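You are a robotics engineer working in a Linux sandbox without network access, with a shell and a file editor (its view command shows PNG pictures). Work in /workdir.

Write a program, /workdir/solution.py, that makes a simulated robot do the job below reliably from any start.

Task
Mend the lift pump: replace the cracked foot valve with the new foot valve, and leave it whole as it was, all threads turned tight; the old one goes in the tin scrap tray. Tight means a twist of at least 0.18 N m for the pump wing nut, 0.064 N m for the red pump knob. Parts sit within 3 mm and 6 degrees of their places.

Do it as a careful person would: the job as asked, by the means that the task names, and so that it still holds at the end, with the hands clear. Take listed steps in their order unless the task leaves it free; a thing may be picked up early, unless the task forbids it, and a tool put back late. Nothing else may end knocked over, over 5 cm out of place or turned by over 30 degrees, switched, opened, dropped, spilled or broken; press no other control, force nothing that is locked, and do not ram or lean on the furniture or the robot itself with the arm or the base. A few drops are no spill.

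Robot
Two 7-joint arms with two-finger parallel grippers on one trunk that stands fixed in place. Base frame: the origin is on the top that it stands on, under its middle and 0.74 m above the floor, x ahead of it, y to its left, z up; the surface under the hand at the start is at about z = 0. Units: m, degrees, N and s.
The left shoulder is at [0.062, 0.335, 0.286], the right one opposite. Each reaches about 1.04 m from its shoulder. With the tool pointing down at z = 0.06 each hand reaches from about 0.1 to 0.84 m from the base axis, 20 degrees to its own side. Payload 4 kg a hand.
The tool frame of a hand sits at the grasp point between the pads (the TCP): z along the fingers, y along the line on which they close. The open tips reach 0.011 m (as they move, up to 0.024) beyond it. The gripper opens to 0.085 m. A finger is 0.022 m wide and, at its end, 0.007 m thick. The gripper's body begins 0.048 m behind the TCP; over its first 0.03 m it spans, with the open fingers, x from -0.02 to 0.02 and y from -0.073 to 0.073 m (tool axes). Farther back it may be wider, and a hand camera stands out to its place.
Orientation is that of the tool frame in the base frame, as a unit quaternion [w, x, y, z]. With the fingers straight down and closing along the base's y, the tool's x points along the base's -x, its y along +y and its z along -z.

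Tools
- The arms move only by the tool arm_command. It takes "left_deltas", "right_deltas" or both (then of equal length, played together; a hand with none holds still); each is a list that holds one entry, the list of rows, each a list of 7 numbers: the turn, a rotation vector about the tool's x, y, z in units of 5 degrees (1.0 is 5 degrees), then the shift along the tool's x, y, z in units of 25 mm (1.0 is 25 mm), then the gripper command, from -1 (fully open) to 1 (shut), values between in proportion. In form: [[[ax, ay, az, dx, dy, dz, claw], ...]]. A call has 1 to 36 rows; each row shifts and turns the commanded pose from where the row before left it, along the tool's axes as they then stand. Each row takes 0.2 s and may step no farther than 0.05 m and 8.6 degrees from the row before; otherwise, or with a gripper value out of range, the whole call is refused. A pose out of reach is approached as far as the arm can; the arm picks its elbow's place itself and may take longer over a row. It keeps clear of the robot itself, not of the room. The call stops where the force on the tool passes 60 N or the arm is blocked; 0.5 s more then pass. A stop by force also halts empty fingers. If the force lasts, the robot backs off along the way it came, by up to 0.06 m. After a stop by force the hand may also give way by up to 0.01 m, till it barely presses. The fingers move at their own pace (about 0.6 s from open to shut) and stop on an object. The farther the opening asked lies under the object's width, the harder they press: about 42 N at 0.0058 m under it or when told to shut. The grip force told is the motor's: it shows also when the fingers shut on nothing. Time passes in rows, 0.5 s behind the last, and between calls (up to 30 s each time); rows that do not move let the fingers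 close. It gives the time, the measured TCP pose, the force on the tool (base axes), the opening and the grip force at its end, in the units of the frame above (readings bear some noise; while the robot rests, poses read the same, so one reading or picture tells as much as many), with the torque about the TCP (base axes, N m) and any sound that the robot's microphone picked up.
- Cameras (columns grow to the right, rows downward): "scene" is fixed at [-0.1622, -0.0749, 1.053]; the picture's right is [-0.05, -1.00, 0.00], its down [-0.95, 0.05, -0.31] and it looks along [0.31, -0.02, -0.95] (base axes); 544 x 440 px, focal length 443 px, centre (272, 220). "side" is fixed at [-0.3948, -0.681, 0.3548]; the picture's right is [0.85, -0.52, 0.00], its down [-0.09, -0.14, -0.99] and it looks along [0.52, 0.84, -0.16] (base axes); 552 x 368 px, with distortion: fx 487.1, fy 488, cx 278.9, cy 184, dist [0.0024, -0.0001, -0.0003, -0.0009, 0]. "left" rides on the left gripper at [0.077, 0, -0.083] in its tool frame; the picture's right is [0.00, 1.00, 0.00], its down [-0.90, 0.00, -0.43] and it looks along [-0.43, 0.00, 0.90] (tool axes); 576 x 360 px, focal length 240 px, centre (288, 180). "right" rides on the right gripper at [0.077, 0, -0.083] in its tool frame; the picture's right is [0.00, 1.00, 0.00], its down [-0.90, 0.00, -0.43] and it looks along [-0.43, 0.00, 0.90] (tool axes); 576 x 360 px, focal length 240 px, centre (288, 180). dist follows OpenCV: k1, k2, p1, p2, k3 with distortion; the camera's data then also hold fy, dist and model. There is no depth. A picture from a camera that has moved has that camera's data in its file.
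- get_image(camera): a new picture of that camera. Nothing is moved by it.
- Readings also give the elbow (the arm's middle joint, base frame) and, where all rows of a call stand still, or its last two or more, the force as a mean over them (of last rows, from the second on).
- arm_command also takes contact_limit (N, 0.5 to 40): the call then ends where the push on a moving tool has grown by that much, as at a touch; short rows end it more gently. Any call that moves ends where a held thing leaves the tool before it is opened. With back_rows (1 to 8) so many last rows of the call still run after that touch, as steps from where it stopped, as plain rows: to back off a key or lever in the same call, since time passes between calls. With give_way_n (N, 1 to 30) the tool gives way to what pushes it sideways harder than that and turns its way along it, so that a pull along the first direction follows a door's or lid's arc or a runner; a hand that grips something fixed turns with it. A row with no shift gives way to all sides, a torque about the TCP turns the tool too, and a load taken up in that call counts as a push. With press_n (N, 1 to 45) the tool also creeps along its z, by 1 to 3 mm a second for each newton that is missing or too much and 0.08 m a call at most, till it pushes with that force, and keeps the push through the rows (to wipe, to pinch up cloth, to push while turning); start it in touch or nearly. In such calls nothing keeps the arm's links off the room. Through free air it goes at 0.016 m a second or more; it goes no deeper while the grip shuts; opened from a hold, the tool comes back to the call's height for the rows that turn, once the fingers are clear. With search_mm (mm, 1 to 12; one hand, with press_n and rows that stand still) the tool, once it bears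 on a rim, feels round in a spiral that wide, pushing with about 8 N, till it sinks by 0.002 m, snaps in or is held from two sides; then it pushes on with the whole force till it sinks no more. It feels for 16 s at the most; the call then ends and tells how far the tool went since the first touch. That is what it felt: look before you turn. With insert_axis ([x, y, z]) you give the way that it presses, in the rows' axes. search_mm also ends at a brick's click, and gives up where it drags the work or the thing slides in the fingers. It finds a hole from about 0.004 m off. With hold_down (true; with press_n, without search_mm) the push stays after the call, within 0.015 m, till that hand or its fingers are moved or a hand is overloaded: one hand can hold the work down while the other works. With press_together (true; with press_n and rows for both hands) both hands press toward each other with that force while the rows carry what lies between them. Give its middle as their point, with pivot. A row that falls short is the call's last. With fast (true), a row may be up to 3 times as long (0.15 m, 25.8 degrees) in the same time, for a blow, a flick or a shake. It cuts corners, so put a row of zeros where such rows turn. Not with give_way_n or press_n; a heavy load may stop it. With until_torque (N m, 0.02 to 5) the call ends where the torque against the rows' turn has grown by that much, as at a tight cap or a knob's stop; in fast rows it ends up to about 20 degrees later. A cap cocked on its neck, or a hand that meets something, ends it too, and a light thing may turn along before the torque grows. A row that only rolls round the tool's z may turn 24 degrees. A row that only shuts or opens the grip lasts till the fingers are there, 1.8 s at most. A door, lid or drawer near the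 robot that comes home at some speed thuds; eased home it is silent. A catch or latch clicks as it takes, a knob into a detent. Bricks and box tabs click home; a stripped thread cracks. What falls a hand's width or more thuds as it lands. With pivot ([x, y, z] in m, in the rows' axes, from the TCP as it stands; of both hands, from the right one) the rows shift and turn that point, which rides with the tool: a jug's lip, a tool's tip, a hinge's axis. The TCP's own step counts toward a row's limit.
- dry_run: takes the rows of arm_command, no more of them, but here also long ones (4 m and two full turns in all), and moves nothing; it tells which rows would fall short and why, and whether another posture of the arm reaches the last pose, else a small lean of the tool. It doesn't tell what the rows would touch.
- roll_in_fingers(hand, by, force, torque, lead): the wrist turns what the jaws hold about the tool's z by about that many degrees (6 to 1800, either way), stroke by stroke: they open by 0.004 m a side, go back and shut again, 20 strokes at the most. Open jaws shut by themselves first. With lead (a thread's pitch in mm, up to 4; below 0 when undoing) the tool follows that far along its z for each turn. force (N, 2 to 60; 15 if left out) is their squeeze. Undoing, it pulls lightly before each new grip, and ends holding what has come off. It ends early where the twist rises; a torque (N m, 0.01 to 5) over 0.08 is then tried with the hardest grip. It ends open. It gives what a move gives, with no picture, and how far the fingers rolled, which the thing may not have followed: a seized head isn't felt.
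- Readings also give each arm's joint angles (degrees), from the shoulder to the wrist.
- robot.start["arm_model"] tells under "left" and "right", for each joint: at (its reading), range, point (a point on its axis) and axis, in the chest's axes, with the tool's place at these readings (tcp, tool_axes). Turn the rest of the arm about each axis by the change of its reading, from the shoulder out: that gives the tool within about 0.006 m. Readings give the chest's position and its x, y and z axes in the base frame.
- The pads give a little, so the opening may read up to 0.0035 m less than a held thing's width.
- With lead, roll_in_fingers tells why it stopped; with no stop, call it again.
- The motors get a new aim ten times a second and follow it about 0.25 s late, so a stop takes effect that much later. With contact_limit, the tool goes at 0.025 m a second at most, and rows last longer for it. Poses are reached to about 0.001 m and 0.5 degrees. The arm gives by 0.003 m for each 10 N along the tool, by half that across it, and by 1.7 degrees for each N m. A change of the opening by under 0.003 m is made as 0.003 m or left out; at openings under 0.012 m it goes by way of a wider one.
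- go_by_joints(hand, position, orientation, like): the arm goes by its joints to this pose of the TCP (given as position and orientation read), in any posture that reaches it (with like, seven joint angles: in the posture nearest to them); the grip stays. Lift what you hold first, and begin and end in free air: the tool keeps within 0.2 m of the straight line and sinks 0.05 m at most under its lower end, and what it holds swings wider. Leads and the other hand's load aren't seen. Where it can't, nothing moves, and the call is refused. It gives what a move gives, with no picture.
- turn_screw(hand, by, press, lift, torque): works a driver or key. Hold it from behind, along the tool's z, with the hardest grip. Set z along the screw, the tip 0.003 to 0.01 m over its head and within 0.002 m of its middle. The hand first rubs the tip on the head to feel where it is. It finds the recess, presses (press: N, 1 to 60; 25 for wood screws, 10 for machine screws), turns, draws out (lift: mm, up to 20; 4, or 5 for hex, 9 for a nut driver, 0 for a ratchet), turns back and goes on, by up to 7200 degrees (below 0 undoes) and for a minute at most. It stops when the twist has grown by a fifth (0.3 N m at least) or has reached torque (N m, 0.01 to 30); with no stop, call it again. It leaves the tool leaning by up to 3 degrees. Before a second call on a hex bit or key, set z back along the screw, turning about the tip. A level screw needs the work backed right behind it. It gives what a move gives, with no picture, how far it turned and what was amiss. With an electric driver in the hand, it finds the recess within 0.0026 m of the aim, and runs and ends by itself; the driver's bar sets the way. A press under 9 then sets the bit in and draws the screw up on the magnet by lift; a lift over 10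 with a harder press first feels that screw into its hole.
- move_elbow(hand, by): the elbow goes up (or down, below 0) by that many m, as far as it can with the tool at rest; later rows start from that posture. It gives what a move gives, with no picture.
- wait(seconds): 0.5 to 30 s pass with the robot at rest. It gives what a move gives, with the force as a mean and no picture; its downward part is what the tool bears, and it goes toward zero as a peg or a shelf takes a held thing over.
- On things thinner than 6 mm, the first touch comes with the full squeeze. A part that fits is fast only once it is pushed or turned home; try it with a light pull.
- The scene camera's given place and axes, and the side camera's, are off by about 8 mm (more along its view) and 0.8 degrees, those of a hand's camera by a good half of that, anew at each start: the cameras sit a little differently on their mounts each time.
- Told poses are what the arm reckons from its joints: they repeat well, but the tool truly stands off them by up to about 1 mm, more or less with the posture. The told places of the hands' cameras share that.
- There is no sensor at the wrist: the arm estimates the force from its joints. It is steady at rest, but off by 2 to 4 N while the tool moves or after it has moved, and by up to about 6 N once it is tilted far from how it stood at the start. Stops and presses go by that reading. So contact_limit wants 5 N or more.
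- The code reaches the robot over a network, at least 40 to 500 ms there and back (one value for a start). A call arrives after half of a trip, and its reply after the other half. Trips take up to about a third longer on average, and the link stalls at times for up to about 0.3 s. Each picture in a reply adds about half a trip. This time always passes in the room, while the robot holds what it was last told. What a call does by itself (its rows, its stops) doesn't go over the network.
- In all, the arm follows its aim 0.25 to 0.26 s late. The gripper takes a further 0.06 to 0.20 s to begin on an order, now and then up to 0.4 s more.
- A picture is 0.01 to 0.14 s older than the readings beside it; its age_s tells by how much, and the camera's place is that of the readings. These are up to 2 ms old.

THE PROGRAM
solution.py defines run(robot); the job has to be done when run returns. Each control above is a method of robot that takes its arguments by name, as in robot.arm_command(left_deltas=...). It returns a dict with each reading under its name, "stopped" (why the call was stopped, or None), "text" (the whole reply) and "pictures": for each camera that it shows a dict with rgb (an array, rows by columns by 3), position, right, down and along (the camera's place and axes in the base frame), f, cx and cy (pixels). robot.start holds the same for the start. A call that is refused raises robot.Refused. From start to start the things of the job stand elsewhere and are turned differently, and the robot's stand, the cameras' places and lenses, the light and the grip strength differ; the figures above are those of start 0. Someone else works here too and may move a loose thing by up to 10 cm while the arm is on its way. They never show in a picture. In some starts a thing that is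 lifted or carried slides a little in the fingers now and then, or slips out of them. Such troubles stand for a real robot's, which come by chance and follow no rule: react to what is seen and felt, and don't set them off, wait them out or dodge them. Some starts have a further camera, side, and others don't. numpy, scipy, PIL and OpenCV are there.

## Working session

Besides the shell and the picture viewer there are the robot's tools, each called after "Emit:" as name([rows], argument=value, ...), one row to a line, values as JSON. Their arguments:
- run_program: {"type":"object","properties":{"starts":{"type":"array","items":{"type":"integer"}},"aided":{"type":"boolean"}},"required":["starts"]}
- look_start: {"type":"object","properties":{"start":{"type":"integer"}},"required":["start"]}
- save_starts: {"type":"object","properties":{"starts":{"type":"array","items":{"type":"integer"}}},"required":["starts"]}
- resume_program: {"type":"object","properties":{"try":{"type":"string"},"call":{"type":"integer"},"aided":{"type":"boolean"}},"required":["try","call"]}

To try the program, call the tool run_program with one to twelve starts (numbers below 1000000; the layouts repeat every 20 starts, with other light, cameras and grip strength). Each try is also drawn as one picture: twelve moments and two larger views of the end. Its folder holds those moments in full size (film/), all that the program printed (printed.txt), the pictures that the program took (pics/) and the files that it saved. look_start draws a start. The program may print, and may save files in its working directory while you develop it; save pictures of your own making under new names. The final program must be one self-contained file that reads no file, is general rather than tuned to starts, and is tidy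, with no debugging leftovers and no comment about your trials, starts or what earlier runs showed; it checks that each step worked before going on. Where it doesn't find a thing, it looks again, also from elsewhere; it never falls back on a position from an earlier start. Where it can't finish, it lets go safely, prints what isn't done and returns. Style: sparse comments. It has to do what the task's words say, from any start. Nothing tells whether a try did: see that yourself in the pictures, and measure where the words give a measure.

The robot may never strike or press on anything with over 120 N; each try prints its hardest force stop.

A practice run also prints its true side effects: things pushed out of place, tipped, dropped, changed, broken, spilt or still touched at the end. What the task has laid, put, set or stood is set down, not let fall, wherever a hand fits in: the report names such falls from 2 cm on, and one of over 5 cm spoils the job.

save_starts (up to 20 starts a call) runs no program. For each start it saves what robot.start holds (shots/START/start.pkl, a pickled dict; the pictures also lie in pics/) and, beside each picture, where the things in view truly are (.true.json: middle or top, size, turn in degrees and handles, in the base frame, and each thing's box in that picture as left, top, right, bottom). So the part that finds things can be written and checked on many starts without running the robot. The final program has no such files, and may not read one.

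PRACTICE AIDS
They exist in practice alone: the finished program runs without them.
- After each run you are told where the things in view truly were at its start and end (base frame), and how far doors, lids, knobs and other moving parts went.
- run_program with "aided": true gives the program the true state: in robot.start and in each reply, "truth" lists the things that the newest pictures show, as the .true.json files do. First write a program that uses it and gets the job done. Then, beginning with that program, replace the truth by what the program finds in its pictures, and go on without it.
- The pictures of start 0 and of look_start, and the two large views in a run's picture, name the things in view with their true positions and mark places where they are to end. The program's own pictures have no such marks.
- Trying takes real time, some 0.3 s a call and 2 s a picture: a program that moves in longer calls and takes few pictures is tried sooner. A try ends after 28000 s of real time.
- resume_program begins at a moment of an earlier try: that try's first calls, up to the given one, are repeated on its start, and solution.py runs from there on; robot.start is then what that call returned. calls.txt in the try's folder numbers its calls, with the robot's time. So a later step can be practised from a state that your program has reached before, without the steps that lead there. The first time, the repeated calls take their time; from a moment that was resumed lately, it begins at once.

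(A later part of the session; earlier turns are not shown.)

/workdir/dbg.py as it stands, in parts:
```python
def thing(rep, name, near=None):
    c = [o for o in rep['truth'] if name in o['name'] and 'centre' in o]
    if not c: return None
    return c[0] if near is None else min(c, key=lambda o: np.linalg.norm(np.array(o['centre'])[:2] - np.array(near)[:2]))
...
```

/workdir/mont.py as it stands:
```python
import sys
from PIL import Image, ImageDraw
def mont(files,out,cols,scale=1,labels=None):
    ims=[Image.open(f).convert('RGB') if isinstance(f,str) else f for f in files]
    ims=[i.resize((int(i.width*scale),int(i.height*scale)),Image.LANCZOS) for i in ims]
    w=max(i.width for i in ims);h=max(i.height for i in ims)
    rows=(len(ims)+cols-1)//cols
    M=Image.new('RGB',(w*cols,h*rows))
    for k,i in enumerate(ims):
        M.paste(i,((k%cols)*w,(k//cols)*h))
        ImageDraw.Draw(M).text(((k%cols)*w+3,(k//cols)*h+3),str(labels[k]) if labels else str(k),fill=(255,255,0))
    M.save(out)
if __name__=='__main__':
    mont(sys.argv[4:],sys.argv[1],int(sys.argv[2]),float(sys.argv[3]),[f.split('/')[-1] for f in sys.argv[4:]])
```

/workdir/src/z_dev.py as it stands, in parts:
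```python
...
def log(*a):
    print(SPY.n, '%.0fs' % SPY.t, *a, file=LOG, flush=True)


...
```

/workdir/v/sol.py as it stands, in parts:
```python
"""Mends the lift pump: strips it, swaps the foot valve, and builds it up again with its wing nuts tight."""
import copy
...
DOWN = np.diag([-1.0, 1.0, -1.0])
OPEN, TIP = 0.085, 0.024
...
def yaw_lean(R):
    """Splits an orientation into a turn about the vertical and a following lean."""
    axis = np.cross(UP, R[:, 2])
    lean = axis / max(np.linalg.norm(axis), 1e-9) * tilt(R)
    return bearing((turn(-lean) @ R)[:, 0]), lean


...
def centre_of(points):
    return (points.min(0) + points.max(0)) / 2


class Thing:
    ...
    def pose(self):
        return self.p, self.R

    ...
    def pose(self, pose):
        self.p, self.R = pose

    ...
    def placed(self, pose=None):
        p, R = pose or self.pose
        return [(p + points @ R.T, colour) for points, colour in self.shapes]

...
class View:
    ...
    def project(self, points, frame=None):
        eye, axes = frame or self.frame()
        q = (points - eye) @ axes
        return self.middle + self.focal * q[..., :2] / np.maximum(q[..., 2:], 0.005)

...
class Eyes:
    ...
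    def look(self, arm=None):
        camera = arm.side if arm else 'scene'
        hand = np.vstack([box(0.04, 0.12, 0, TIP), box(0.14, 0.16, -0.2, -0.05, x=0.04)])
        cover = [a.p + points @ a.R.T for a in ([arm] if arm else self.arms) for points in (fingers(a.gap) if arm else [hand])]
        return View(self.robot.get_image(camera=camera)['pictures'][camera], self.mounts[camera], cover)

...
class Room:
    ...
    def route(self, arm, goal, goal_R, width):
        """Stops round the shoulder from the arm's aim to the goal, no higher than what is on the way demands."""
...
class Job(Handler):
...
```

```bash
cd /workdir; cut -c1-190 runs/026_start0/log.txt | grep -v "match" | sed 's/ wing nut//; s/cpu0\.[0-9]//; s/  */ /g'
```

```text
0 0s == step 0 survey
17 28s tray 0.39 [303. 133. 0.]
17 28s find_tray -> | l g85.1 F[0 1 0] 
17 28s survey -> | l g85.1 F[0 1 0] cpu2.9
17 28s pump [209.3 -46.2 0. ] y-91 t0 ERR [-0.7 -1.2 -0. ] dy-0.9 (true y-90 t0) True
17 28s scrap tray [303.4 133.4 0. ] y70 t0 ERR [ 3.4 -2.6 -0. ] dy1.0 (true y-111 t0) True
17 28s leaflet [572.5 11.6 0. ] y-99 t0 ERR [-2.5 -2.4 0. ] dy0.2 (true y-99 t0) True
17 28s new valve [ 30.1 -108.5 0. ] y-40 t0 ERR [-0.9 1.5 0. ] dy-71.0 (true y-149 t0) True
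17 28s first [ 208.5 -102.2 142. ] y-91 t0 ERR [-1.5 -1.2 -0. ] dy-0.9 (true y-90 t0) True
17 28s second [210.1 9.8 142. ] y-91 t0 ERR [ 0.1 -1.2 -0. ] dy-0.9 (true y-90 t0) True
17 28s mounts {'scene': [-2.0, -5.1, 12.1, -1.1, 0.1, 0.4], 'left': [1.8, -3.0, 17.8, -0.4, -0.4, 0.6], 'right': [0.0, 0.0, 0.0, 0.0, 0.0, 0.0]}
17 28s == step 1 take_off first
19 36s finger -> first [ 208.5 -102.2 142. ] y-91 t0 ERR [-1.5 -1.2 -0. ] dy-0.9 (true y-90 t0) | l g0.0 F[1 0 1] 
25 60s examine -> 1.0 first [ 208.5 -102.9 147.9] y-134 t0 ERR [-1.5 -1.9 -0.1] dy0.1 (true y-134 t0) | l g34.0 F[2 0 0] 
28 64s grip -> first [ 208.5 -102.6 147.9] y-134 t0 ERR [-1.5 -1.6 -0.1] dy0.1 (true y-134 t0) | l g14.7 F[ 1 -1 1] 
30 68s pull -> 1.0 first [ 208.7 -102.2 152. ] y-49 t0 ERR [-1.3 -1.2 4. ] dy85.1 (true y-134 t0) | l g14.7 F[ 1 0 -2] 
34 71s check_grip -> first [328.6 -45.7 29.7] y-13 t0 ERR [ 0.7 -0.7 0.7] dy1.5 (true y-15 t0) | l g14.7 F[1 2 0] 
36 74s stop: stopped in row 1 (left hand): the force on the tool changed by as much as was asked; the commanded pose now lies on the row's line, as far along as th
36 74s lower -> 0.0002 first [ 3.298e+02 -4.590e+01 2.000e-01] y-15 t0 ERR [ 1.8 -0.9 -28.8] dy0.2 (true y-15 t0) | l g14.7 F[1 1 0] 
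38 76s release -> first [329.8 -45.9 0. ] y-15 t0 ERR [ 1.8 -0.9 -29. ] dy0.2 (true y-15 t0) | l g33.6 F[-1 0 -1] 
39 76s examine -> 1.0 first [328.1 -46. -0. ] y-17 t0 ERR [-0.9 -1. 0. ] dy-1.0 (true y-16 t0) | l g33.6 F[-1 0 -1] 
39 76s == step 2 take_off second
43 81s finger -> second [210.1 9.8 142. ] y-91 t0 ERR [ 0.1 -1.2 -0. ] dy-0.9 (true y-90 t0) | l g0.0 F[-1 1 1] 
49 105s examine -> 1.0 second [209.5 9.7 147.9] y-125 t0 ERR [-0.5 -1.3 -0.1] dy-0.6 (true y-124 t0) | l g34.0 F[-1 1 -2] 
52 110s grip -> second [209.8 9.7 147.9] y-125 t0 ERR [-0.2 -1.3 -0.1] dy-0.6 (true y-124 t0) | l g14.7 F[-1 2 2] 
54 113s pull -> 1.0 second [210.2 9.6 151.8] y-49 t0 ERR [ 0.2 -1.4 3.8] dy75.3 (true y-124 t0) | l g14.7 F[0 0 0] 
58 118s check_grip -> second [ 328.6 -106.9 28.8] y-120 t0 ERR [-1.4 -1.9 -1.2] dy0.1 (true y-120 t0) | l g14.7 F[-1 -1 -2] 
60 121s stop: stopped in row 1 (left hand): the force on the tool changed by as much as was asked; the commanded pose now lies on the row's line, as far along as th
60 121s lower -> -0.001 second [ 329.5 -106.5 -1. ] y-120 t0 ERR [ -0.5 -1.5 -31. ] dy0.1 (true y-120 t0) | l g14.7 F[-2 0 2] 
62 123s release -> second [ 329.5 -106.5 0. ] y-120 t0 ERR [ -0.5 -1.5 -30. ] dy0.1 (true y-120 t0) | l g33.6 F[ 0 1 -1] 
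63 123s examine -> 1.0 second [ 330.1 -106. 0. ] y-120 t0 ERR [-0.9 -2. 0. ] dy-0.3 (true y-120 t0) | l g33.6 F[ 0 1 -1] 
63 123s == step 3 take_off plunger
66 127s examine -> 1.0 plunger [209. -45.6 52. ] y-91 t0 ERR [-1. -0.6 0. ] dy-0.6 (true y-90 t0) | l g64.9 F[ 1 0 -2] 
69 132s grip -> plunger [209. -45.6 52. ] y-91 t0 ERR [-1. -0.6 0. ] dy-0.6 (true y-90 t0) | l g37.5 F[0 2 2] 
73 136s check_grip -> plunger [ 224.7 -242.3 29.9] y-90 t1 ERR [-0.7 -1.1 -1.1] dy-1.0 (true y-89 t0) | l g37.5 F[-1 1 -5] 
75 139s stop: stopped in row 1 (left hand): the force on the tool changed by as much as was asked; the commanded pose now lies on the row's line, as far along as th
75 139s lower -> -0.0008 plunger [ 224.7 -242. -0.8] y-90 t0 ERR [ -1.2 -0.8 -31.8] dy-1.0 (true y-89 t0) | l g37.5 F[ 1 0 -2] 
77 141s release -> plunger [ 224.7 -242. 0. ] y-90 t0 ERR [ -1.3 -1. -31. ] dy-1.0 (true y-89 t0) | l g65.1 F[-3 0 -4] 
78 141s examine -> 1.0 plunger [ 225.8 -242.4 0. ] y-90 t0 ERR [-1.2 -0.4 0. ] dy-1.0 (true y-89 t0) | l g65.1 F[-3 0 -4] 
78 141s == step 4 take_off barrel
81 146s examine -> 1.0 barrel [208.3 -46.8 30. ] y-91 t0 ERR [-1.2 -1.5 0. ] dy-0.8 (true y-90 t0) | l g75.2 F[-1 0 -1] 
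84 151s grip -> barrel [208.3 -46.8 30. ] y-91 t0 ERR [-1.2 -1.5 0. ] dy-0.8 (true y-90 t0) | l g49.9 F[1 0 0] 
88 156s check_grip -> barrel [ 359.3 -194.7 29.5] y-72 t1 ERR [-1.2 -1.5 -0.6] dy-2.8 (true y-69 t0) | l g49.9 F[ 0 3 -4] 
90 158s stop: stopped in row 1 (left hand): the force on the tool changed by as much as was asked; the commanded pose now lies on the row's line, as far along as th
90 158s lower -> -0.0007 barrel [ 359.1 -196. -0.7] y-70 t0 ERR [ -1.3 -2.7 -30.7] dy-1.0 (true y-69 t0) | l g49.9 F[ 1 2 -1] 
92 161s release -> barrel [ 359.1 -196. 0. ] y-70 t0 ERR [ -1.3 -2.7 -30. ] dy-1.0 (true y-69 t0) | l g75.7 F[ 0 3 -1] 
93 161s examine -> 1.0 barrel [ 359. -195.7 0. ] y-68 t0 ERR [-1.1 -1.9 0. ] dy-1.1 (true y-67 t0) | l g75.7 F[ 0 3 -1] 
93 161s == step 5 scrap
96 165s examine -> 1.0 cracked valve [209.4 -46. 30. ] y-91 t0 ERR [-0.6 -1. 0. ] dy-0.9 (true y-90 t0) | l g45.5 F[1 0 3] 
99 169s grip -> cracked valve [209.4 -46. 30. ] y-91 t0 ERR [-0.6 -1. 0. ] dy-0.9 (true y-90 t0) | l g17.7 F[0 2 0] 
103 173s check_grip -> cracked valve [303.6 132.4 102.4] y-45 t0 ERR [ 0.6 -2.6 -1.6] dy-0.8 (true y-44 t0) | l g17.7 F[0 1 0] 
103 173s tray 0.59 [302. 137. 0.]
105 177s stop: stopped in row 1 (left hand): the force on the tool changed by as much as was asked; the commanded pose now lies on the row's line, as far along as th
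105 177s lower -> -0.0013 cracked valve [301.4 137.1 2.7] y-45 t0 ERR [ -1.6 2.1 -101.3] dy-0.8 (true y-44 t0) | l g17.7 F[0 0 3] 
107 179s release -> cracked valve [301.4 137.1 4. ] y-45 t0 ERR [ -1.6 2.1 -100. ] dy-0.8 (true y-44 t0) | l g45.5 F[-1 1 -2] 
108 179s examine -> 1.0 cracked valve [302.4 135.9 4. ] y-45 t0 ERR [ 1.4 -4.1 0. ] dy-0.8 (true y-44 t0) | l g45.5 F[-1 1 -2] 
108 179s == step 6 seat new valve
111 184s examine -> 1.0 new valve [ 29.3 -111.4 0. ] y-40 t0 ERR [-1.7 -1.4 0. ] dy-71.0 (true y-149 t0) | l g45.5 F[ 0 2 -2] 
114 188s grip -> new valve [ 29.3 -111.4 0. ] y-40 t0 ERR [-1.7 -1.4 0. ] dy-71.0 (true y-149 t0) | l g17.7 F[1 2 1] 
118 192s check_grip -> new valve [209.4 -46.3 55.8] y-1 t0 ERR [ 0.4 -1.3 -0.2] dy-71.1 (true y-110 t0) | l g17.7 F[2 2 0] 
120 194s stop: stopped in row 1 (left hand): the force on the tool changed by as much as was asked; the commanded pose now lies on the row's line, as far along as th
120 194s lower -> 0.0062 new valve [208.7 -45.8 36.2] y-1 t0 ERR [ -0.3 -0.9 -19.8] dy-71.1 (true y-110 t0) | l g17.7 F[1 2 0] 
121 201s stop: stopped in row 2 (left hand): it sank and bears again, or is held from two sides; the commanded pose is now the measured one
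121 201s insert -> 1.0 new valve [211.5 -46.4 29.7] y-0 t1 ERR [ 2.5 -1.4 -26.3] dy-70.2 (true y-110 t0) | l g17.7 F[0 1 0] 
123 203s release -> new valve [211.5 -46.4 30. ] y-0 t0 ERR [ 2.5 -1.4 -26. ] dy-70.2 (true y-110 t0) | l g45.5 F[-1 -2 -2] 
124 203s examine -> 1.0 new valve [209.2 -46.1 30. ] y-0 t0 ERR [-1.8 -1.1 -0. ] dy-71.2 (true y-109 t0) | l g45.5 F[-1 -2 -2] 
124 203s == step 7 seat barrel
127 206s examine -> 1.0 barrel [ 359.1 -195.8 0. ] y-68 t0 ERR [-1. -2.1 0. ] dy-1.3 (true y-67 t0) | l g75.7 F[-1 2 0] 
130 211s grip -> barrel [ 359.1 -195.8 0. ] y-68 t0 ERR [-1. -2.1 0. ] dy-1.3 (true y-67 t0) | l g49.9 F[-1 2 0] 
134 216s check_grip -> barrel [208.1 -46.5 72.2] y-91 t0 ERR [-1.4 -2. -0.8] dy-2.5 (true y-89 t0) | l g49.9 F[ 0 0 -5] 
136 218s stop: stopped in row 1 (left hand): the force on the tool changed by as much as was asked; the commanded pose now lies on the row's line, as far along as th
136 218s lower -> 0.0058 barrel [209.6 -46. 35.8] y-91 t0 ERR [ 0.1 -1.6 -37.2] dy-2.1 (true y-89 t0) | l g49.9 F[ 0 1 -3] 
137 236s insert -> 1.0 barrel [208.8 -47.6 28.7] y-91 t0 ERR [ -0.9 -3. -44.4] dy-2.1 (true y-89 t0) | l g49.9 F[ 0 -1 4] 
139 238s release -> barrel [208.8 -47.6 30. ] y-91 t0 ERR [ -0.7 -3.2 -43. ] dy-2.1 (true y-89 t0) | l g75.7 F[ 1 1 -3] 
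140 238s examine -> 1.0 barrel [207.1 -46.3 30. ] y-91 t0 ERR [-2.4 -1. 0. ] dy-0.8 (true y-90 t0) | l g75.7 F[ 1 1 -3] 
140 238s == step 8 close
143 243s examine -> 1.0 plunger [ 225.5 -242.7 0. ] y-90 t0 ERR [-1.5 -0.7 0. ] dy-1.0 (true y-89 t0) | l g65.5 F[2 3 0] 
146 248s grip -> plunger [ 225.5 -242.7 0. ] y-90 t0 ERR [-1.5 -0.7 0. ] dy-1.0 (true y-89 t0) | l g37.5 F[1 0 0] 
150 252s check_grip -> plunger [208.9 -46.3 138.5] y-91 t0 ERR [-0.9 -0.3 -0.5] dy-0.7 (true y-90 t0) | l g37.5 F[ 1 1 -1] 
152 255s lower -> -0.005 plunger [208.6 -46.1 79.9] y-91 t0 ERR [ -1.2 -0.1 -59.1] dy-0.7 (true y-90 t0) | l g37.5 F[ 0 0 -1] 
152 255s insert -> 1.0 plunger [208.6 -46.1 79.9] y-91 t0 ERR [ -1.2 -0.1 -59.1] dy-0.7 (true y-90 t0) | l g37.5 F[ 0 0 -1] 
153 255s cover_is_down -> 1.0 plunger [208.6 -46.1 79.9] y-91 t0 ERR [-1.2 -0.1 -0.1] dy-0.7 (true y-90 t0) | l g37.5 F[ 0 0 -1] 
155 258s stop: stopped in row 1 (left hand): the force on the tool changed by as much as was asked; the commanded pose now lies on the row's line, as far along as th
155 258s lower -> -0.0002 plunger [208.8 -46.6 51.8] y-91 t0 ERR [ -1. -0.5 -28.2] dy-0.7 (true y-90 t0) | l g37.5 F[-2 1 -1] 
157 260s release -> plunger [208.8 -46.6 52. ] y-91 t0 ERR [ -1.2 -0.6 -28. ] dy-0.7 (true y-90 t0) | l g65.1 F[-2 0 -1] 
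158 260s examine -> 1.0 plunger [209.3 -46.4 52. ] y-91 t0 ERR [-0.7 -0.4 0. ] dy-0.9 (true y-90 t0) | l g65.1 F[-2 0 -1] 
158 260s == step 9 fasten first
161 263s examine -> 1.0 first [327.7 -45.9 -0. ] y-17 t0 ERR [-1.3 -0.9 0. ] dy-0.9 (true y-16 t0) | l g34.0 F[-1 1 2] 
164 267s grip -> first [327.7 -45.9 -0. ] y-17 t0 ERR [-1.3 -0.9 0. ] dy-0.9 (true y-16 t0) | l g14.7 F[-2 0 2] 
168 272s check_grip -> first [ 208.7 -104.1 170.2] y-70 t0 ERR [-0.3 -1.1 -1.8] dy1.3 (true y-71 t0) | l g14.7 F[ 2 -2 0] 
170 274s stop: stopped in row 1 (left hand): the force on the tool changed by as much as was asked; the commanded pose now lies on the row's line, as far along as th
170 274s lower -> -0.0012 first [ 209.8 -101.9 146.8] y-71 t0 ERR [ 0.8 1.1 -25.2] dy0.4 (true y-71 t0) | l g14.7 F[4 0 2] 
170 274s insert -> 1.0 first [ 209.8 -101.9 146.8] y-71 t0 ERR [ 0.8 1.1 -25.2] dy0.4 (true y-71 t0) | l g14.7 F[4 0 2] 
173 278s pull -> 0.0 first [ 209. -101.7 146.5] y-140 t0 ERR [ -0. 1.3 -25.5] dy-69.5 (true y-71 t0) | l g14.7 F[2 1 1] 
175 280s release -> first [ 209. -101.7 148. ] y-140 t0 ERR [ 0. 1.3 -24. ] dy-69.5 (true y-71 t0) | l g33.6 F[1 1 0] 
176 280s examine -> 1.0 first [ 208.7 -102.8 148. ] y-146 t0 ERR [-1.3 -1.8 -0. ] dy-0.9 (true y-145 t0) | l g33.6 F[1 1 0] 
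176 280s start_thread -> first [ 208.7 -102.8 148. ] y-146 t0 ERR [-1.3 -1.8 -0. ] dy-0.9 (true y-145 t0) | l g33.6 F[1 1 0] 
178 283s finger -> first [ 208.7 -102.8 148. ] y-146 t0 ERR [-1.3 -1.8 -0. ] dy-0.9 (true y-145 t0) | l g0.0 F[-1 -1 1] 
193 330s fasten -> first [ 208.5 -102.2 142. ] y-128 t0 ERR [-1.5 -1.2 -6. ] dy17.1 (true y-145 t0) | l g0.0 F[ 1 -1 0] 
193 330s == step 10 fasten second
196 332s examine -> 1.0 second [ 330.1 -106.1 0. ] y-120 t0 ERR [-0.9 -2.1 0. ] dy-0.2 (true y-120 t0) | l g34.0 F[0 2 0] 
199 337s grip -> second [ 330.1 -106.1 0. ] y-120 t0 ERR [-0.9 -2.1 0. ] dy-0.2 (true y-120 t0) | l g14.7 F[2 1 4] 
202 340s stop: stopped in row 7 (left hand): the held thing left the tool; the commanded pose is now the measured one
202 340s sound: heard: thud
202 340s start_thread RAISED Retry the second slipped out
202 340s fasten RAISED Retry the second slipped out
205 344s recover -> | l g12.0 F[1 2 0] 
217 358s study -> 1.0 second [309.4 -87.7 0. ] y-71 t0 ERR [-1.6 -1.7 0. ] dy-0.9 (true y-70 t0) | l g85.1 F[0 0 1] cpu1.2
217 358s hunt -> second [309.4 -87.7 0. ] y-71 t0 ERR [-1.6 -1.7 0. ] dy-0.9 (true y-70 t0) | l g85.1 F[0 0 1] cpu1.8
220 364s examine -> 1.0 second [310.2 -87.8 0. ] y-71 t0 ERR [-0.8 -1.8 0. ] dy-0.8 (true y-70 t0) | l g33.6 F[0 0 1] 
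223 369s grip -> second [310.2 -87.8 0. ] y-71 t0 ERR [-0.8 -1.8 0. ] dy-0.8 (true y-70 t0) | l g14.7 F[-2 -1 0] 
227 373s check_grip -> second [210.5 8.8 171. ] y-69 t0 ERR [ 0.5 -1.2 -1. ] dy0.8 (true y-70 t0) | l g14.7 F[0 2 0] 
229 375s stop: stopped in row 1 (left hand): the force on the tool changed by as much as was asked; the commanded pose now lies on the row's line, as far along as th
229 375s lower -> -0.0005 second [210.3 9.5 147.5] y-71 t0 ERR [ 0.2 -0.5 -24.5] dy-0.8 (true y-70 t0) | l g14.7 F[1 0 0] 
229 375s insert -> 1.0 second [210.3 9.5 147.5] y-71 t0 ERR [ 0.2 -0.5 -24.5] dy-0.8 (true y-70 t0) | l g14.7 F[1 0 0] 
232 379s pull -> 0.0 second [208.9 10. 147.3] y-141 t0 ERR [ -1.1 -0. -24.7] dy-70.9 (true y-70 t0) | l g14.7 F[-3 0 3] 
234 381s release -> second [208.9 10. 148. ] y-141 t0 ERR [ -1.1 -0. -24. ] dy-70.9 (true y-70 t0) | l g33.6 F[ 0 1 -1] 
235 381s examine -> 1.0 second [209.9 9.2 148. ] y-143 t0 ERR [-0.1 -1.8 -0. ] dy-1.5 (true y-142 t0) | l g33.6 F[ 0 1 -1] 
235 381s start_thread -> second [209.9 9.2 148. ] y-143 t0 ERR [-0.1 -1.8 -0. ] dy-1.5 (true y-142 t0) | l g33.6 F[ 0 1 -1] cpu2.0
237 385s finger -> second [209.9 9.2 148. ] y-143 t0 ERR [-0.1 -1.8 -0. ] dy-1.5 (true y-142 t0) | l g0.0 F[0 2 3] 
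253 432s fasten -> second [210.1 9.8 142. ] y-115 t0 ERR [ 0.1 -1.2 -6. ] dy26.5 (true y-142 t0) | l g0.0 F[ 0 2 -1] cpu2.2
253 432s == step 11 <lambda>
```

View /workdir/runs/026_start3/film.png

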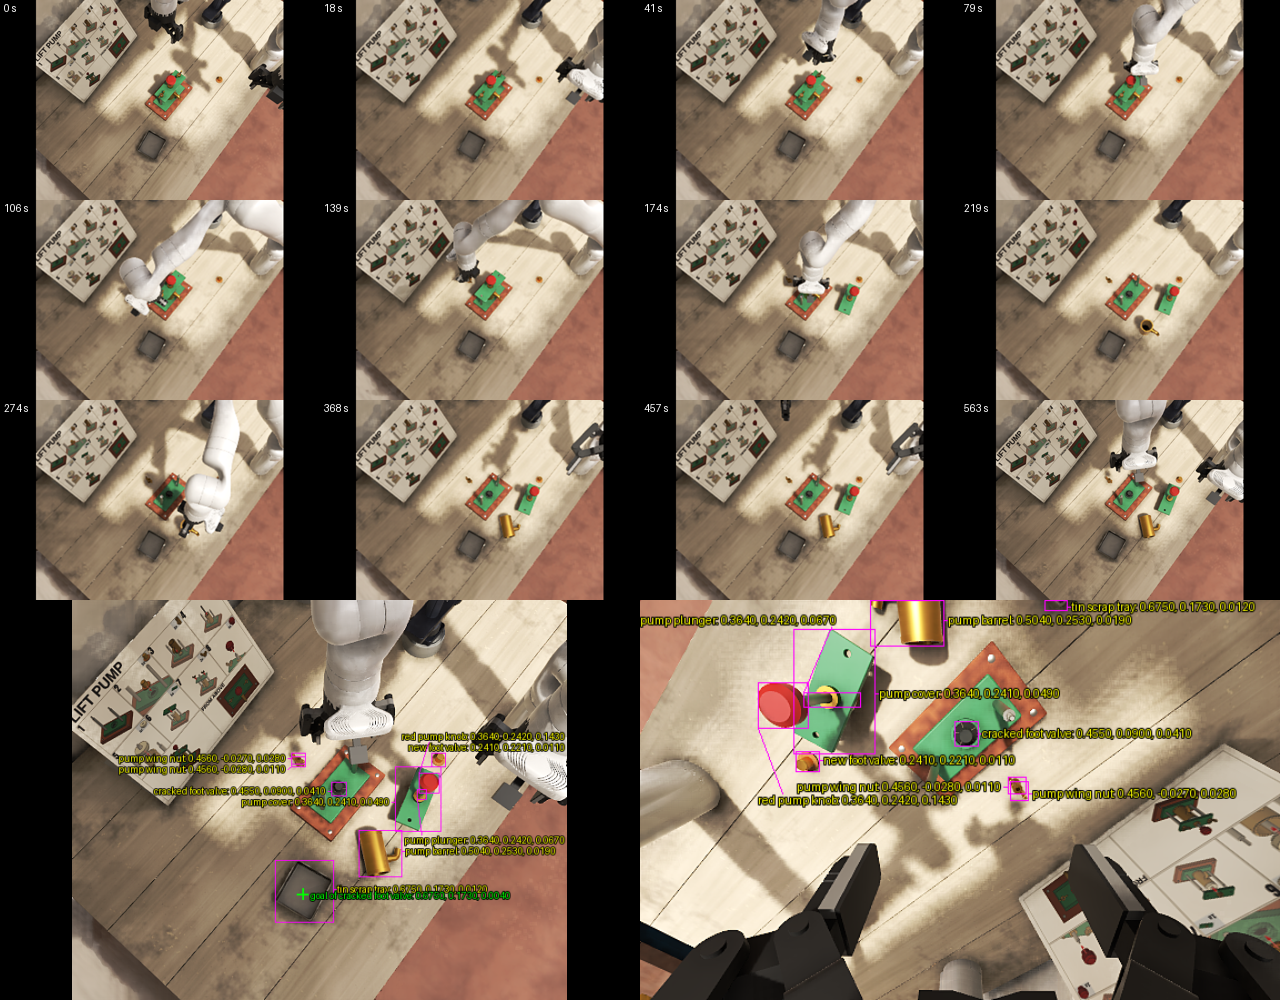

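```bash
cd /workdir; cat > lg.sh <<'EOF'
#!/bin/bash
# lg.sh RUN [from [to]]
awk -v a=${2:-0} -v b=${3:-99999} '($1+0>=a && $1+0<=b) || $1!~/^[0-9]+$/' runs/$1/log.txt | sed 's/ wing nut//; s/cpu0\.[0-9]//; s/  */ /g; s/stopped in //; s/the force on the tool changed by as much as was asked.*/touch/; s/; the commanded pose.*//; s/ hand)/)/; s/ -> / /' | cut -c1-${W:-170}
EOF
chmod +x lg.sh; ./lg.sh 026_start3 0 150 | grep -v "stop: row 1 (left): touch\|release\|lower\| grip"
```

```text
0 0s == step 0 survey
5 12s match 0.89 of 7 pump
18 34s match 0.89 of 2 pump
18 34s match 0.89 of 1 pump
18 34s match 0.41 of 18 first
18 34s match 0.54 of 18 second
18 34s match 0.55 of 6 leaflet
18 34s match 0.91 of 7 new valve
18 34s tray 0.56 [679. 170. 0.]
18 34s find_tray | l g85.2 F[ 0 1 -1] 
18 34s survey | l g85.2 F[ 0 1 -1] cpu3.0
18 34s pump [455.8 90.6 0. ] y-180 t0 ERR [0.8 0.6 0. ] dy0.1 (true y-180 t0) True
18 34s scrap tray [679.4 169.7 0. ] y10 t0 ERR [ 4.4 -3.3 0. ] dy0.0 (true y-170 t0) True
18 34s leaflet [ 522.9 -304.7 0. ] y-174 t0 ERR [-2.1 0.3 0. ] dy-0.2 (true y-174 t0) True
18 34s new valve [243. 223.5 0. ] y-56 t0 ERR [2. 2.5 0. ] dy-58.2 (true y2 t0) True
18 34s first [399.8 90.6 142. ] y-180 t0 ERR [0.8 0.6 0. ] dy0.1 (true y-180 t0) True
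18 34s second [511.8 90.7 142. ] y-180 t0 ERR [0.8 0.7 0. ] dy0.1 (true y-180 t0) True
18 34s mounts {'scene': [1.5, 0.9, 10.2, -0.4, -0.4, -0.9], 'left': [-1.3, -0.8, -4.5, -0.7, -0.1, -0.1], 'right': [0.0, 0.0, 0.0, 0.0, 0.0, 0.0]}
18 34s == step 1 take_off first
22 44s finger first [399.8 90.6 142. ] y-180 t0 ERR [0.8 0.6 0. ] dy0.1 (true y-180 t0) | l g0.0 F[2 0 0] 
28 69s match 0.81 of 1 first
28 69s examine 1.0 first [400.1 90.5 147.9] y137 t0 ERR [ 1.1 0.5 -0.1] dy-0.4 (true y137 t0) | l g34.0 F[-1 0 -1] 
33 79s pull 1.0 first [400.2 90.4 151.9] y-138 t0 ERR [1.2 0.4 3.9] dy84.9 (true y137 t0) | l g14.8 F[ 0 0 -1] 
37 85s match 0.82 of 1 first
37 85s check_grip first [456.3 -29.7 29.7] y88 t0 ERR [ 0.4 -0.7 -0.3] dy-3.3 (true y91 t0) | l g14.8 F[ 0 2 -1] 
42 91s match 0.22 of 1 first
42 91s match 0.22 of 6 first
42 91s examine 0.0 first [456.4 -29.2 0. ] y90 t0 ERR [ 0.4 -0.2 0. ] dy-3.2 (true y93 t0) | l g34.0 F[ 0 1 -2] 
42 91s == step 2 take_off second
46 98s finger second [511.8 90.7 142. ] y-180 t0 ERR [0.8 0.7 0. ] dy0.1 (true y-180 t0) | l g0.0 F[-1 -1 0] 
52 123s match 0.82 of 1 second
52 123s examine 1.0 second [512.1 90.7 147.9] y146 t0 ERR [ 1.1 0.7 -0.1] dy-0.0 (true y146 t0) | l g34.0 F[ 0 0 -2] 
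57 133s pull 1.0 second [511.7 90.6 151.4] y-138 t0 ERR [0.7 0.6 3.4] dy75.9 (true y146 t0) | l g14.8 F[-1 1 -2] 
61 139s match 0.61 of 1 second
61 139s check_grip second [455.4 -33.7 26.8] y86 t0 ERR [-0.6 -3.6 -3.2] dy-4.7 (true y91 t0) | l g14.8 F[ 0 1 -2] 
66 145s match 0.64 of 1 second
66 145s match 0.65 of 6 second
66 145s examine 1.0 second [456.8 -26.1 0. ] y95 t0 ERR [0.8 1.9 0. ] dy1.9 (true y93 t0) | l g34.0 F[ 0 0 -1] 
66 145s == step 3 take_off plunger
69 148s match 0.67 of 1 plunger
69 148s examine 1.0 plunger [455.7 89.8 52. ] y180 t0 ERR [ 0.7 -0.2 0. ] dy-0.1 (true y-180 t0) | l g64.8 F[ 1 0 -2] 
76 159s match 0.67 of 1 plunger
76 159s check_grip plunger [365.4 240.3 30.1] y-165 t1 ERR [ 0.5 -0. 0.1] dy-0.1 (true y-165 t1) | l g38.0 F[ 0 0 -5] 
81 165s match 0.72 of 1 plunger
81 165s examine 1.0 plunger [364.6 241.7 0. ] y-165 t0 ERR [ 0.6 -0.3 0. ] dy-0.5 (true y-165 t0) | l g65.2 F[ 0 1 -2] 
81 165s == step 4 take_off barrel
84 170s match 0.83 of 1 barrel
84 170s examine 1.0 barrel [455.7 92.1 30. ] y-180 t0 ERR [0.6 1.6 0. ] dy0.4 (true y180 t0) | l g75.2 F[ 0 2 -1] 
91 180s match 0.95 of 1 barrel
91 180s check_grip barrel [529.9 240.5 30.2] y-169 t1 ERR [1.4 1.1 0. ] dy1.1 (true y-170 t0) | l g50.0 F[-1 0 -5] 
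96 186s match 0.96 of 1 barrel
96 186s examine 1.0 barrel [531. 240.8 -0. ] y-170 t0 ERR [ 0.7 1. -0. ] dy0.7 (true y-171 t0) | l g75.6 F[ 0 -1 -3] 
96 186s == step 5 scrap
99 190s match -0.37 of 1 cracked valve
99 190s examine 0.0 cracked valve [455.8 90.6 30. ] y-180 t0 ERR [0.8 0.6 0. ] dy0.1 (true y-180 t0) | l g45.6 F[ 1 1 -1] 
102 193s match 0.36 of 7 cracked valve
102 193s match -0.33 of 1 cracked valve
111 206s match 0.30 of 6 cracked valve
111 206s match 0.31 of 2 cracked valve
111 206s match 0.33 of 1 cracked valve
111 206s study 0.0 cracked valve [455.8 90.6 30. ] y-180 t0 ERR [0.8 0.6 0. ] dy0.1 (true y-180 t0) | l g85.2 F[-1 2 -2] cpu1.1
114 211s match 0.47 of 7 cracked valve
114 211s match -0.48 of 1 cracked valve
115 211s dry: left hand would fall short: row 22, 23 (row 22: the arm would meet the robot's body; short by 0.01 m and 4.0 degrees; no clear posture reaches the last pose
118 219s dry: left hand would fall short: row 6, 7, 8 (row 6: the arm would meet the robot's body; short by 0.032 m and 0.0 degrees; no clear posture reaches the last pos
118 219s study RAISED Retry the way was blocked: the arm falls short
118 219s hunt RAISED Retry the way was blocked: the arm falls short
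121 224s recover | l g85.2 F[ 1 0 -1] 
124 228s match 0.52 of 7 cracked valve
124 228s match -0.15 of 1 cracked valve
133 241s match 0.33 of 6 cracked valve
133 241s match 0.31 of 6 cracked valve
133 241s match 0.34 of 3 cracked valve
133 241s match 0.34 of 1 cracked valve
133 241s study 0.0 cracked valve [455.8 90.6 30. ] y-180 t0 ERR [0.8 0.6 0. ] dy0.1 (true y-180 t0) | l g85.2 F[ 0 0 -2] cpu1.3
136 248s match 0.20 of 7 cracked valve
136 248s match -0.44 of 1 cracked valve
140 255s match 0.22 of 7 cracked valve
140 255s match -0.58 of 1 cracked valve
143 260s match 0.75 of 7 cracked valve
143 260s match -0.27 of 1 cracked valve
```

```bash
cd /workdir; ./lg.sh 026_start3 144 230 | grep -v "stop: row 1 (left): touch\|release\|lower\| grip\|match" | head -30; cat > dv.py <<'EOF'
"""helpers for dev shots"""
import numpy as np, cv2, pickle, types, sys
from PIL import Image, ImageDraw
from mont import mont
exec(''.join(open('src/%s.py'%n).read() for n in ('a_base','b_parts','c_eyes','d_room','e_job')))
class Rb:
    Refused=Exception
    start={s+k:v for s in('left','right') for k,v in(('_orientation',[1,0,0,0]),('_position',[0,0,0]),('_wrist_force',[0,0,0]),('_finger_gap',0),('_joint angles',[0]*7),('_elbow',[0,0,0]))}; start['stopped']=None
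    def get_image(s,camera): return dict(pictures={camera:s.pic})
def load(run):
    S=pickle.load(open('runs/%s/shots.pkl'%run,'rb'))
    for s in S: s['pic']['rgb']=cv2.imdecode(s['pic']['png'],1)[...,::-1].copy()
    return {s['n']:s for s in S}
def job_at(sh):
    rb=Rb(); job=Job(rb); S=pickle.loads(sh['state'])
    for t,d in zip(job.room.things,S['things']):
        keep=t.shapes; t.__dict__.update(d)
        if not isinstance(t,Plunger): t.shapes=keep
    for a,d in zip(job.arms,S['arms']): a.__dict__.update(d,load=next((t for t in job.room.things if t.name==d['load']),None))
    by={a.side:a for a in job.arms}; job.eyes.mounts.update(S['mounts']); job.worker,job.active=by.get(S['worker']),by.get(S['active'])
    rb.pic=sh['pic']; v=job.eyes.look(by.get(sh['side'])); v.rgb=sh['pic']['rgb']
    return job,v
def overlay(v,shapes,crop=None,k=2,cover=True,layers=False):
    src=v.rgb
    if layers:
        c=v.colours; src=np.clip((c[...,0:1]*(0,200,0)+c[...,1:2]*(220,0,0)+c[...,2:3]*(230,200,0)+c[...,3:4]*(120,120,255)+v.glare[...,None]*(90,90,90)),0,255).astype(np.uint8)
    im=cv2.resize(src,None,fx=k,fy=k,interpolation=cv2.INTER_CUBIC)
    for pts,c in list(shapes)+([(p,5) for p in v.cover] if cover else []):
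        h=cv2.convexHull(np.round(np.clip(v.project(pts)*k-.5,-3e4,3e4)*8).astype(np.int32))
        cv2.polylines(im,[h],True,[(255,255,0),(0,255,255),(0,0,255),(255,0,255),(255,255,255),(255,0,0)][c],1,cv2.LINE_AA,3)
    if crop is not None: x,y,w,h=[int(c*k) for c in crop]; im=im[max(y,0):max(y,0)+h,max(x,0):max(x,0)+w]
    return Image.fromarray(im)
def around(v,thing,r=50):
    c=v.project(thing.p+thing.R@centre_of(thing.points)); return (c[0]-r,c[1]-r,2*r,2*r)
def sheet(ims,cols,out='v/a.png',labels=None):
    w=max(i.width for i in ims); h=max(i.height for i in ims); M=Image.new('RGB',(w*cols,h*-(-len(ims)//cols)))
    for k,i in enumerate(ims):
        M.paste(i,(k%cols*w,k//cols*h))
        if labels: ImageDraw.Draw(M).text((k%cols*w+2,k//cols*h+2),str(labels[k]),fill=(255,255,255))
    M.save(out)
EOF
cat > t1.py <<'EOF'
from dv import *
S=load('026_start3'); ims=[]
for n,name in((42,0),(99,1),(105,1),(108,1)):
    job,v=job_at(S[n]); t=job.nuts[0] if name==0 else job.old
    ims+=[overlay(v,[],around(v,t),3,False),overlay(v,t.placed(),around(v,t),3,layers=True)]
sheet(ims,4)
EOF
python3 t1.py
```

```text
153 276s study 0.0 cracked valve [455.8 90.6 30. ] y-180 t0 ERR [0.8 0.6 0. ] dy0.1 (true y-180 t0) | l g85.2 F[ 0 1 -2] cpu2.2
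165 297s study 0.0 cracked valve [455.8 90.6 30. ] y-180 t0 ERR [0.8 0.6 0. ] dy0.1 (true y-180 t0) | l g85.2 F[ 0 1 -1] cpu1.5
177 316s study 0.0 cracked valve [455.8 90.6 30. ] y-180 t0 ERR [0.8 0.6 0. ] dy0.1 (true y-180 t0) | l g85.2 F[ 0 -1 -2] cpu1.8
217 397s study 0.0 cracked valve [455.8 90.6 30. ] y-180 t0 ERR [0.8 0.6 0. ] dy0.1 (true y-180 t0) | r g85.2 F[0 0 0] cpu1.3
```

View /workdir/v/a.png

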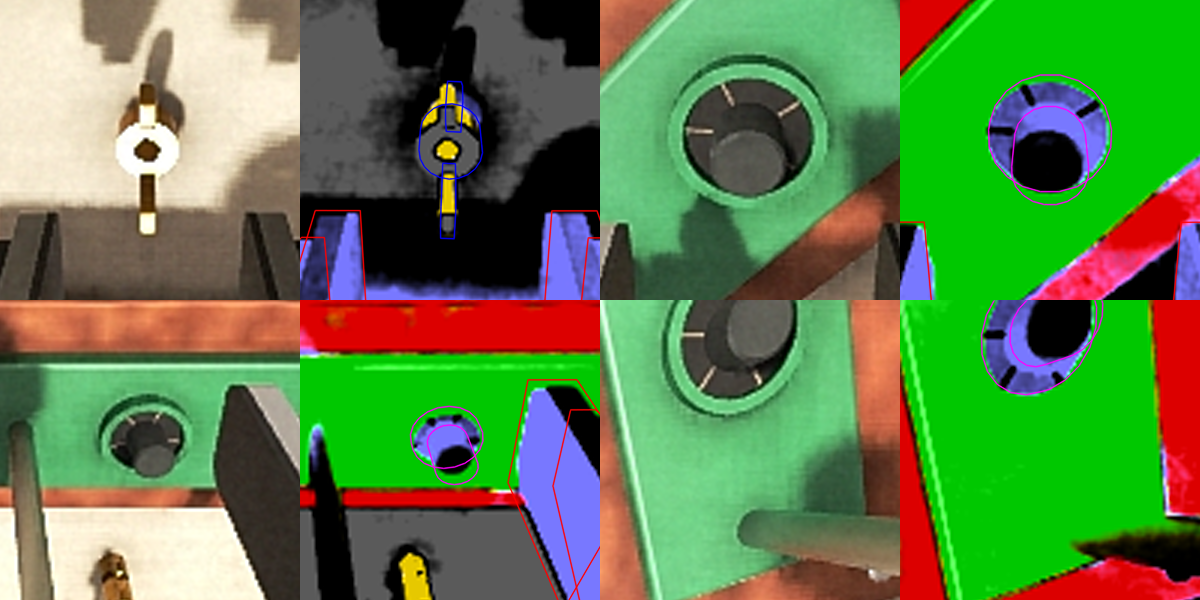

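```bash
cd /workdir; cat > t1.py <<'EOF'
from dv import *
S=load('026_start3')
for n,s in S.items():
    if 110<n<160:
        o=[o for o in s['truth'] if 'barrel' in o['name']]
        job,v=job_at(s)
        print(n,round(s['t']),s['tag'],s['side'],s['p'] is not None and (np.round(s['p']*1000),round(yaw_lean(s['R']@DOWN)[0]),job.arms[1].joints),[(x['centre'],x['tilt']) for x in o])
EOF
python3 t1.py; grep -a "^11[58] " runs/026_start3/log.txt | cut -c1-420; ./lg.sh 026_start3 230 330 | grep -v match | head -12
```

```text
111 206 study cracked valve left (array([375., 222., 202.]), 50, [13.7, 11.3, -5.9, 115.3, 1.4, 53.6, 110.0]) [([0.527, 0.259, 0.045], 0)]
114 211 study cracked valve left (array([456.,  90., 320.]), 148, [35.2, 21.1, 6.3, 77.8, -2.3, 81.2, 2.6]) [([0.527, 0.259, 0.045], 0)]
124 228 hunt cracked valve left (array([456.,  91., 319.]), 28, [46.9, 21.8, 24.3, 78.4, -9.1, 81.8, 129.0]) [([0.527, 0.259, 0.045], 0)]
127 232 study cracked valve left (array([348., 212., 135.]), 47, [45.1, 16.8, 28.4, 126.1, -12.5, 39.8, 125.3]) [([0.527, 0.259, 0.045], 0)]
130 237 study cracked valve left (array([348., 211., 202.]), 157, [67.7, 10.8, 53.2, 120.2, -10.7, 53.7, 14.8]) [([0.527, 0.259, 0.045], 0)]
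133 241 study cracked valve left (array([349., 211., 201.]), -93, [85.3, 21.4, 82.1, 120.5, -24.9, 59.0, -77.0]) [([0.527, 0.259, 0.045], 0)]
136 248 study cracked valve left (array([456.,  90., 320.]), 148, [59.2, 24.2, 43.8, 78.9, -16.5, 83.3, 15.9]) [([0.527, 0.259, 0.045], 0)]
140 255 study cracked valve left (array([456.,  90., 321.]), -92, [53.4, 22.7, 34.4, 78.7, -12.7, 82.4, -107.8]) [([0.527, 0.259, 0.045], 0)]
143 260 study cracked valve scene False [([0.527, 0.259, 0.045], 0)]
146 265 study cracked valve left (array([534., 242., 202.]), 59, [15.4, 28.7, 7.9, 88.6, -4.4, 63.1, 114.5]) [([0.527, 0.259, 0.045], 0)]
149 270 study cracked valve left (array([534., 243., 203.]), 169, [32.8, 31.4, 35.8, 89.1, -19.6, 66.0, 18.2]) [([0.527, 0.259, 0.045], 0)]
153 276 study cracked valve left (array([534., 243., 202.]), -81, [26.9, 29.7, 25.7, 89.2, -13.8, 64.1, -96.9]) [([0.527, 0.259, 0.045], 0)]
156 282 study cracked valve left (array([330., 308., 320.]), -96, [31.0, -5.8, 23.8, 109.2, 2.5, 76.2, -92.1]) [([0.527, 0.259, 0.045], 0)]
159 286 study cracked valve left (array([458.,  86., 195.]), -102, [41.5, 27.5, 15.2, 92.8, -8.2, 60.7, -101.6]) [([0.527, 0.259, 0.045], 0)]
115 211s    dry: left hand would fall short: row 22, 23 (row 22: the arm would meet the robot's body; short by 0.01 m and 4.0 degrees; no clear posture reaches the last pose from here; it does with the tool turned by [-14.0, 6.0, 0.0] degrees about the base axes)
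118 219s    dry: left hand would fall short: row 6, 7, 8 (row 6: the arm would meet the robot's body; short by 0.032 m and 0.0 degrees; no clear posture reaches the last pose from here; it does with the tool turned by [-14.0, 6.0, 0.0] degrees about the base axes)
118 219s study RAISED Retry the way was blocked: the arm falls short
118 219s hunt RAISED Retry the way was blocked: the arm falls short
233 428s study 0.0 cracked valve [455.8 90.6 30. ] y-180 t0 ERR [0.8 0.6 0. ] dy0.1 (true y-180 t0) | l g85.2 F[ 0 0 -1] cpu1.2
245 447s study 0.0 cracked valve [455.8 90.6 30. ] y-180 t0 ERR [0.8 0.6 0. ] dy0.1 (true y-180 t0) | l g85.2 F[ 1 0 -1] cpu1.7
256 474s dry: right hand would fall short: row 24, 25, 26, 27 (row 24: the arm would meet the robot's body; short by 0.02 m and 2.0 degrees; no clear posture reaches the 
258 476s REFUSED go_by_joints it found no way there; nothing moved
258 476s study RAISED Refused it found no way there; nothing moved
258 476s hunt RAISED Refused it found no way there; nothing moved
261 480s recover | r g85.2 F[ 1 -3 1] 
277 512s study 0.0 cracked valve [455.8 90.6 30. ] y-180 t0 ERR [0.8 0.6 0. ] dy0.1 (true y-180 t0) | l g85.2 F[ 0 0 -1] cpu1.4
281 519s dry: left hand would fall short: row 3, 4, 5 (row 3: the arm would meet the other arm; short by 0.016 m and 2.0 degrees; no clear posture reaches the last pose f
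283 521s REFUSED go_by_joints it found no way there; nothing moved
283 521s study RAISED Refused it found no way there; nothing moved
283 521s hunt RAISED Refused it found no way there; nothing moved
```

```bash
cd /workdir; sed -i 's/110<n<160/158<n<220/' t1.py; python3 t1.py | cut -c1-200 | head -14; sed -n '159,200p' runs/026_start3/calls.txt | tr '\n' ';'
```

```text
159 286 study cracked valve left (array([458.,  86., 195.]), -102, [41.5, 27.5, 15.2, 92.8, -8.2, 60.7, -101.6]) [([0.527, 0.259, 0.045], 0)]
162 292 study cracked valve left (array([458.,  85., 112.]), 148, [23.2, 34.9, -12.7, 98.2, 9.8, 47.8, -7.8]) [([0.527, 0.259, 0.045], 0)]
165 297 study cracked valve left (array([457.,  86., 112.]), 38, [7.8, 40.3, -38.0, 97.5, 30.3, 53.1, 84.1]) [([0.527, 0.259, 0.045], 0)]
168 302 study cracked valve left (array([330., 306., 320.]), 84, [-31.7, -4.5, -32.9, 107.6, -2.6, 76.3, 95.3]) [([0.527, 0.259, 0.045], 0)]
171 306 study cracked valve left (array([522., 225., 134.]), 56, [-8.6, 37.7, -33.9, 94.9, 24.7, 55.2, 89.4]) [([0.505, 0.253, 0.019], 90)]
174 311 study cracked valve left (array([522., 226., 134.]), 167, [9.6, 32.9, -4.5, 95.8, 3.3, 51.3, -2.2]) [([0.504, 0.253, 0.019], 90)]
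177 316 study cracked valve left (array([522., 226., 134.]), -83, [28.7, 33.9, 24.8, 96.7, -17.0, 53.0, -93.9]) [([0.504, 0.253, 0.019], 90)]
180 321 study cracked valve left (array([652., 112., 320.]), -111, [24.2, 51.0, 18.9, 25.0, -14.9, 105.2, -85.2]) [([0.504, 0.253, 0.019], 90)]
183 328 study cracked valve left (array([652., 112., 319.]), 69, [18.8, 50.9, -5.7, 25.1, 4.3, 104.0, 89.4]) [([0.504, 0.253, 0.019], 90)]
186 335 study cracked valve left (array([581., 307., 320.]), -93, [20.5, 31.3, 34.0, 65.6, -17.0, 87.6, -77.1]) [([0.504, 0.253, 0.019], 90)]
189 342 study cracked valve left (array([581., 308., 320.]), 87, [-0.6, 29.8, -5.5, 64.4, 2.8, 85.8, 88.8]) [([0.504, 0.253, 0.019], 90)]
192 348 study cracked valve left (array([206.,  91., 321.]), -150, [47.4, -3.3, -10.4, 107.1, -0.4, 76.0, -88.0]) [([0.504, 0.253, 0.019], 90)]
195 354 study cracked valve left (array([206.,  91., 321.]), 30, [51.6, -3.3, -5.9, 107.2, -0.7, 76.0, 92.6]) [([0.504, 0.253, 0.019], 90)]
202 374 study cracked valve right (array([405.,  91., 240.]), -29, [1.7, -23.1, 2.0, 100.8, 0.2, 37.3, 0.3]) [([0.504, 0.253, 0.019], 90)]
159 286.5 s get_image;160 286.9 s dry_run;161 291.7 s arm_command;162 291.9 s get_image;163 292.4 s dry_run;164 296.8 s arm_command;165 297.1 s get_image;166 298.8 s dry_run;167 302.2 s arm_command;168 302.5 s get_image;169 303.1 s dry_run;170 305.9 s arm_command;171 306.2 s get_image;172 306.7 s dry_run;173 310.6 s arm_command;174 310.9 s get_image;175 311.4 s dry_run;176 316.1 s arm_command;177 316.4 s get_image;178 318.4 s dry_run;179 320.9 s arm_command;180 321.2 s get_image;181 321.9 s dry_run;182 327.8 s arm_command;183 328.1 s get_image;184 328.8 s dry_run;185 334.9 s arm_command;186 335.2 s get_image;187 336.0 s dry_run;188 342.0 s arm_command;189 342.3 s get_image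;190 342.9 s dry_run;191 347.5 s arm_command;192 347.7 s get_image;193 348.4 s dry_run;194 354.1 s arm_command;195 354.4 s get_image;196 355.2 s dry_run;197 361.0 s arm_command;198 364.6 s go_by_joints;199 368.3 s go_by_joints;200 368.7 s dry_run;
```

```bash
cd /workdir; cat > t1.py <<'EOF'
from dv import *
S=load('026_start3')
job,v=job_at(S[168]); arm=job.arms[1]; g=S[171]
for p,R,w in job.room.route(arm,g['p'],g['R'],OPEN): print(np.round(p*1000),round(yaw_lean(R@DOWN)[0]),end='; ')
print([(t.name,t.seen,np.round(t.p*1000)) for t in job.room.things])
sheet([overlay(job_at(S[n])[1],[],None,1,False) for n in (165,168,171,174)],2)
for n in (165,168,171,174): print([(o['name'],o['centre'],o['tilt']) for o in S[n]['truth'] if 'barrel' in o['name'] or 'cover' in o['name']])
EOF
python3 t1.py
```

```text
[331. 307. 320.] 84; [359. 298. 305.] 80; [387. 289. 278.] 76; [414. 278. 252.] 72; [442. 267. 225.] 68; [469. 254. 198.] 64; [495. 240. 172.] 60; [522. 225. 145.] 56; [522. 225. 145.] 56; [522. 225. 134.] 56; [('pump', True, array([456.,  91.,   0.])), ('scrap tray', True, array([679., 170.,   0.])), ('leaflet', True, array([ 523., -305.,    0.])), ('plunger', True, array([365., 242.,   0.])), ('barrel', True, array([531., 241.,  -0.])), ('first wing nut', False, array([456., -29.,   0.])), ('second wing nut', True, array([457., -26.,   0.])), ('cracked valve', False, array([456.,  91.,  30.])), ('new valve', True, array([243., 223.,   0.]))]
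[('pump barrel', [0.527, 0.259, 0.045], 0), ('pump cover', [0.364, 0.241, 0.049], 0)]
[('pump barrel', [0.527, 0.259, 0.045], 0), ('pump cover', [0.364, 0.241, 0.049], 0)]
[('pump barrel', [0.505, 0.253, 0.019], 90), ('pump cover', [0.364, 0.241, 0.049], 0)]
[('pump barrel', [0.504, 0.253, 0.019], 90), ('pump cover', [0.364, 0.241, 0.049], 0)]
```

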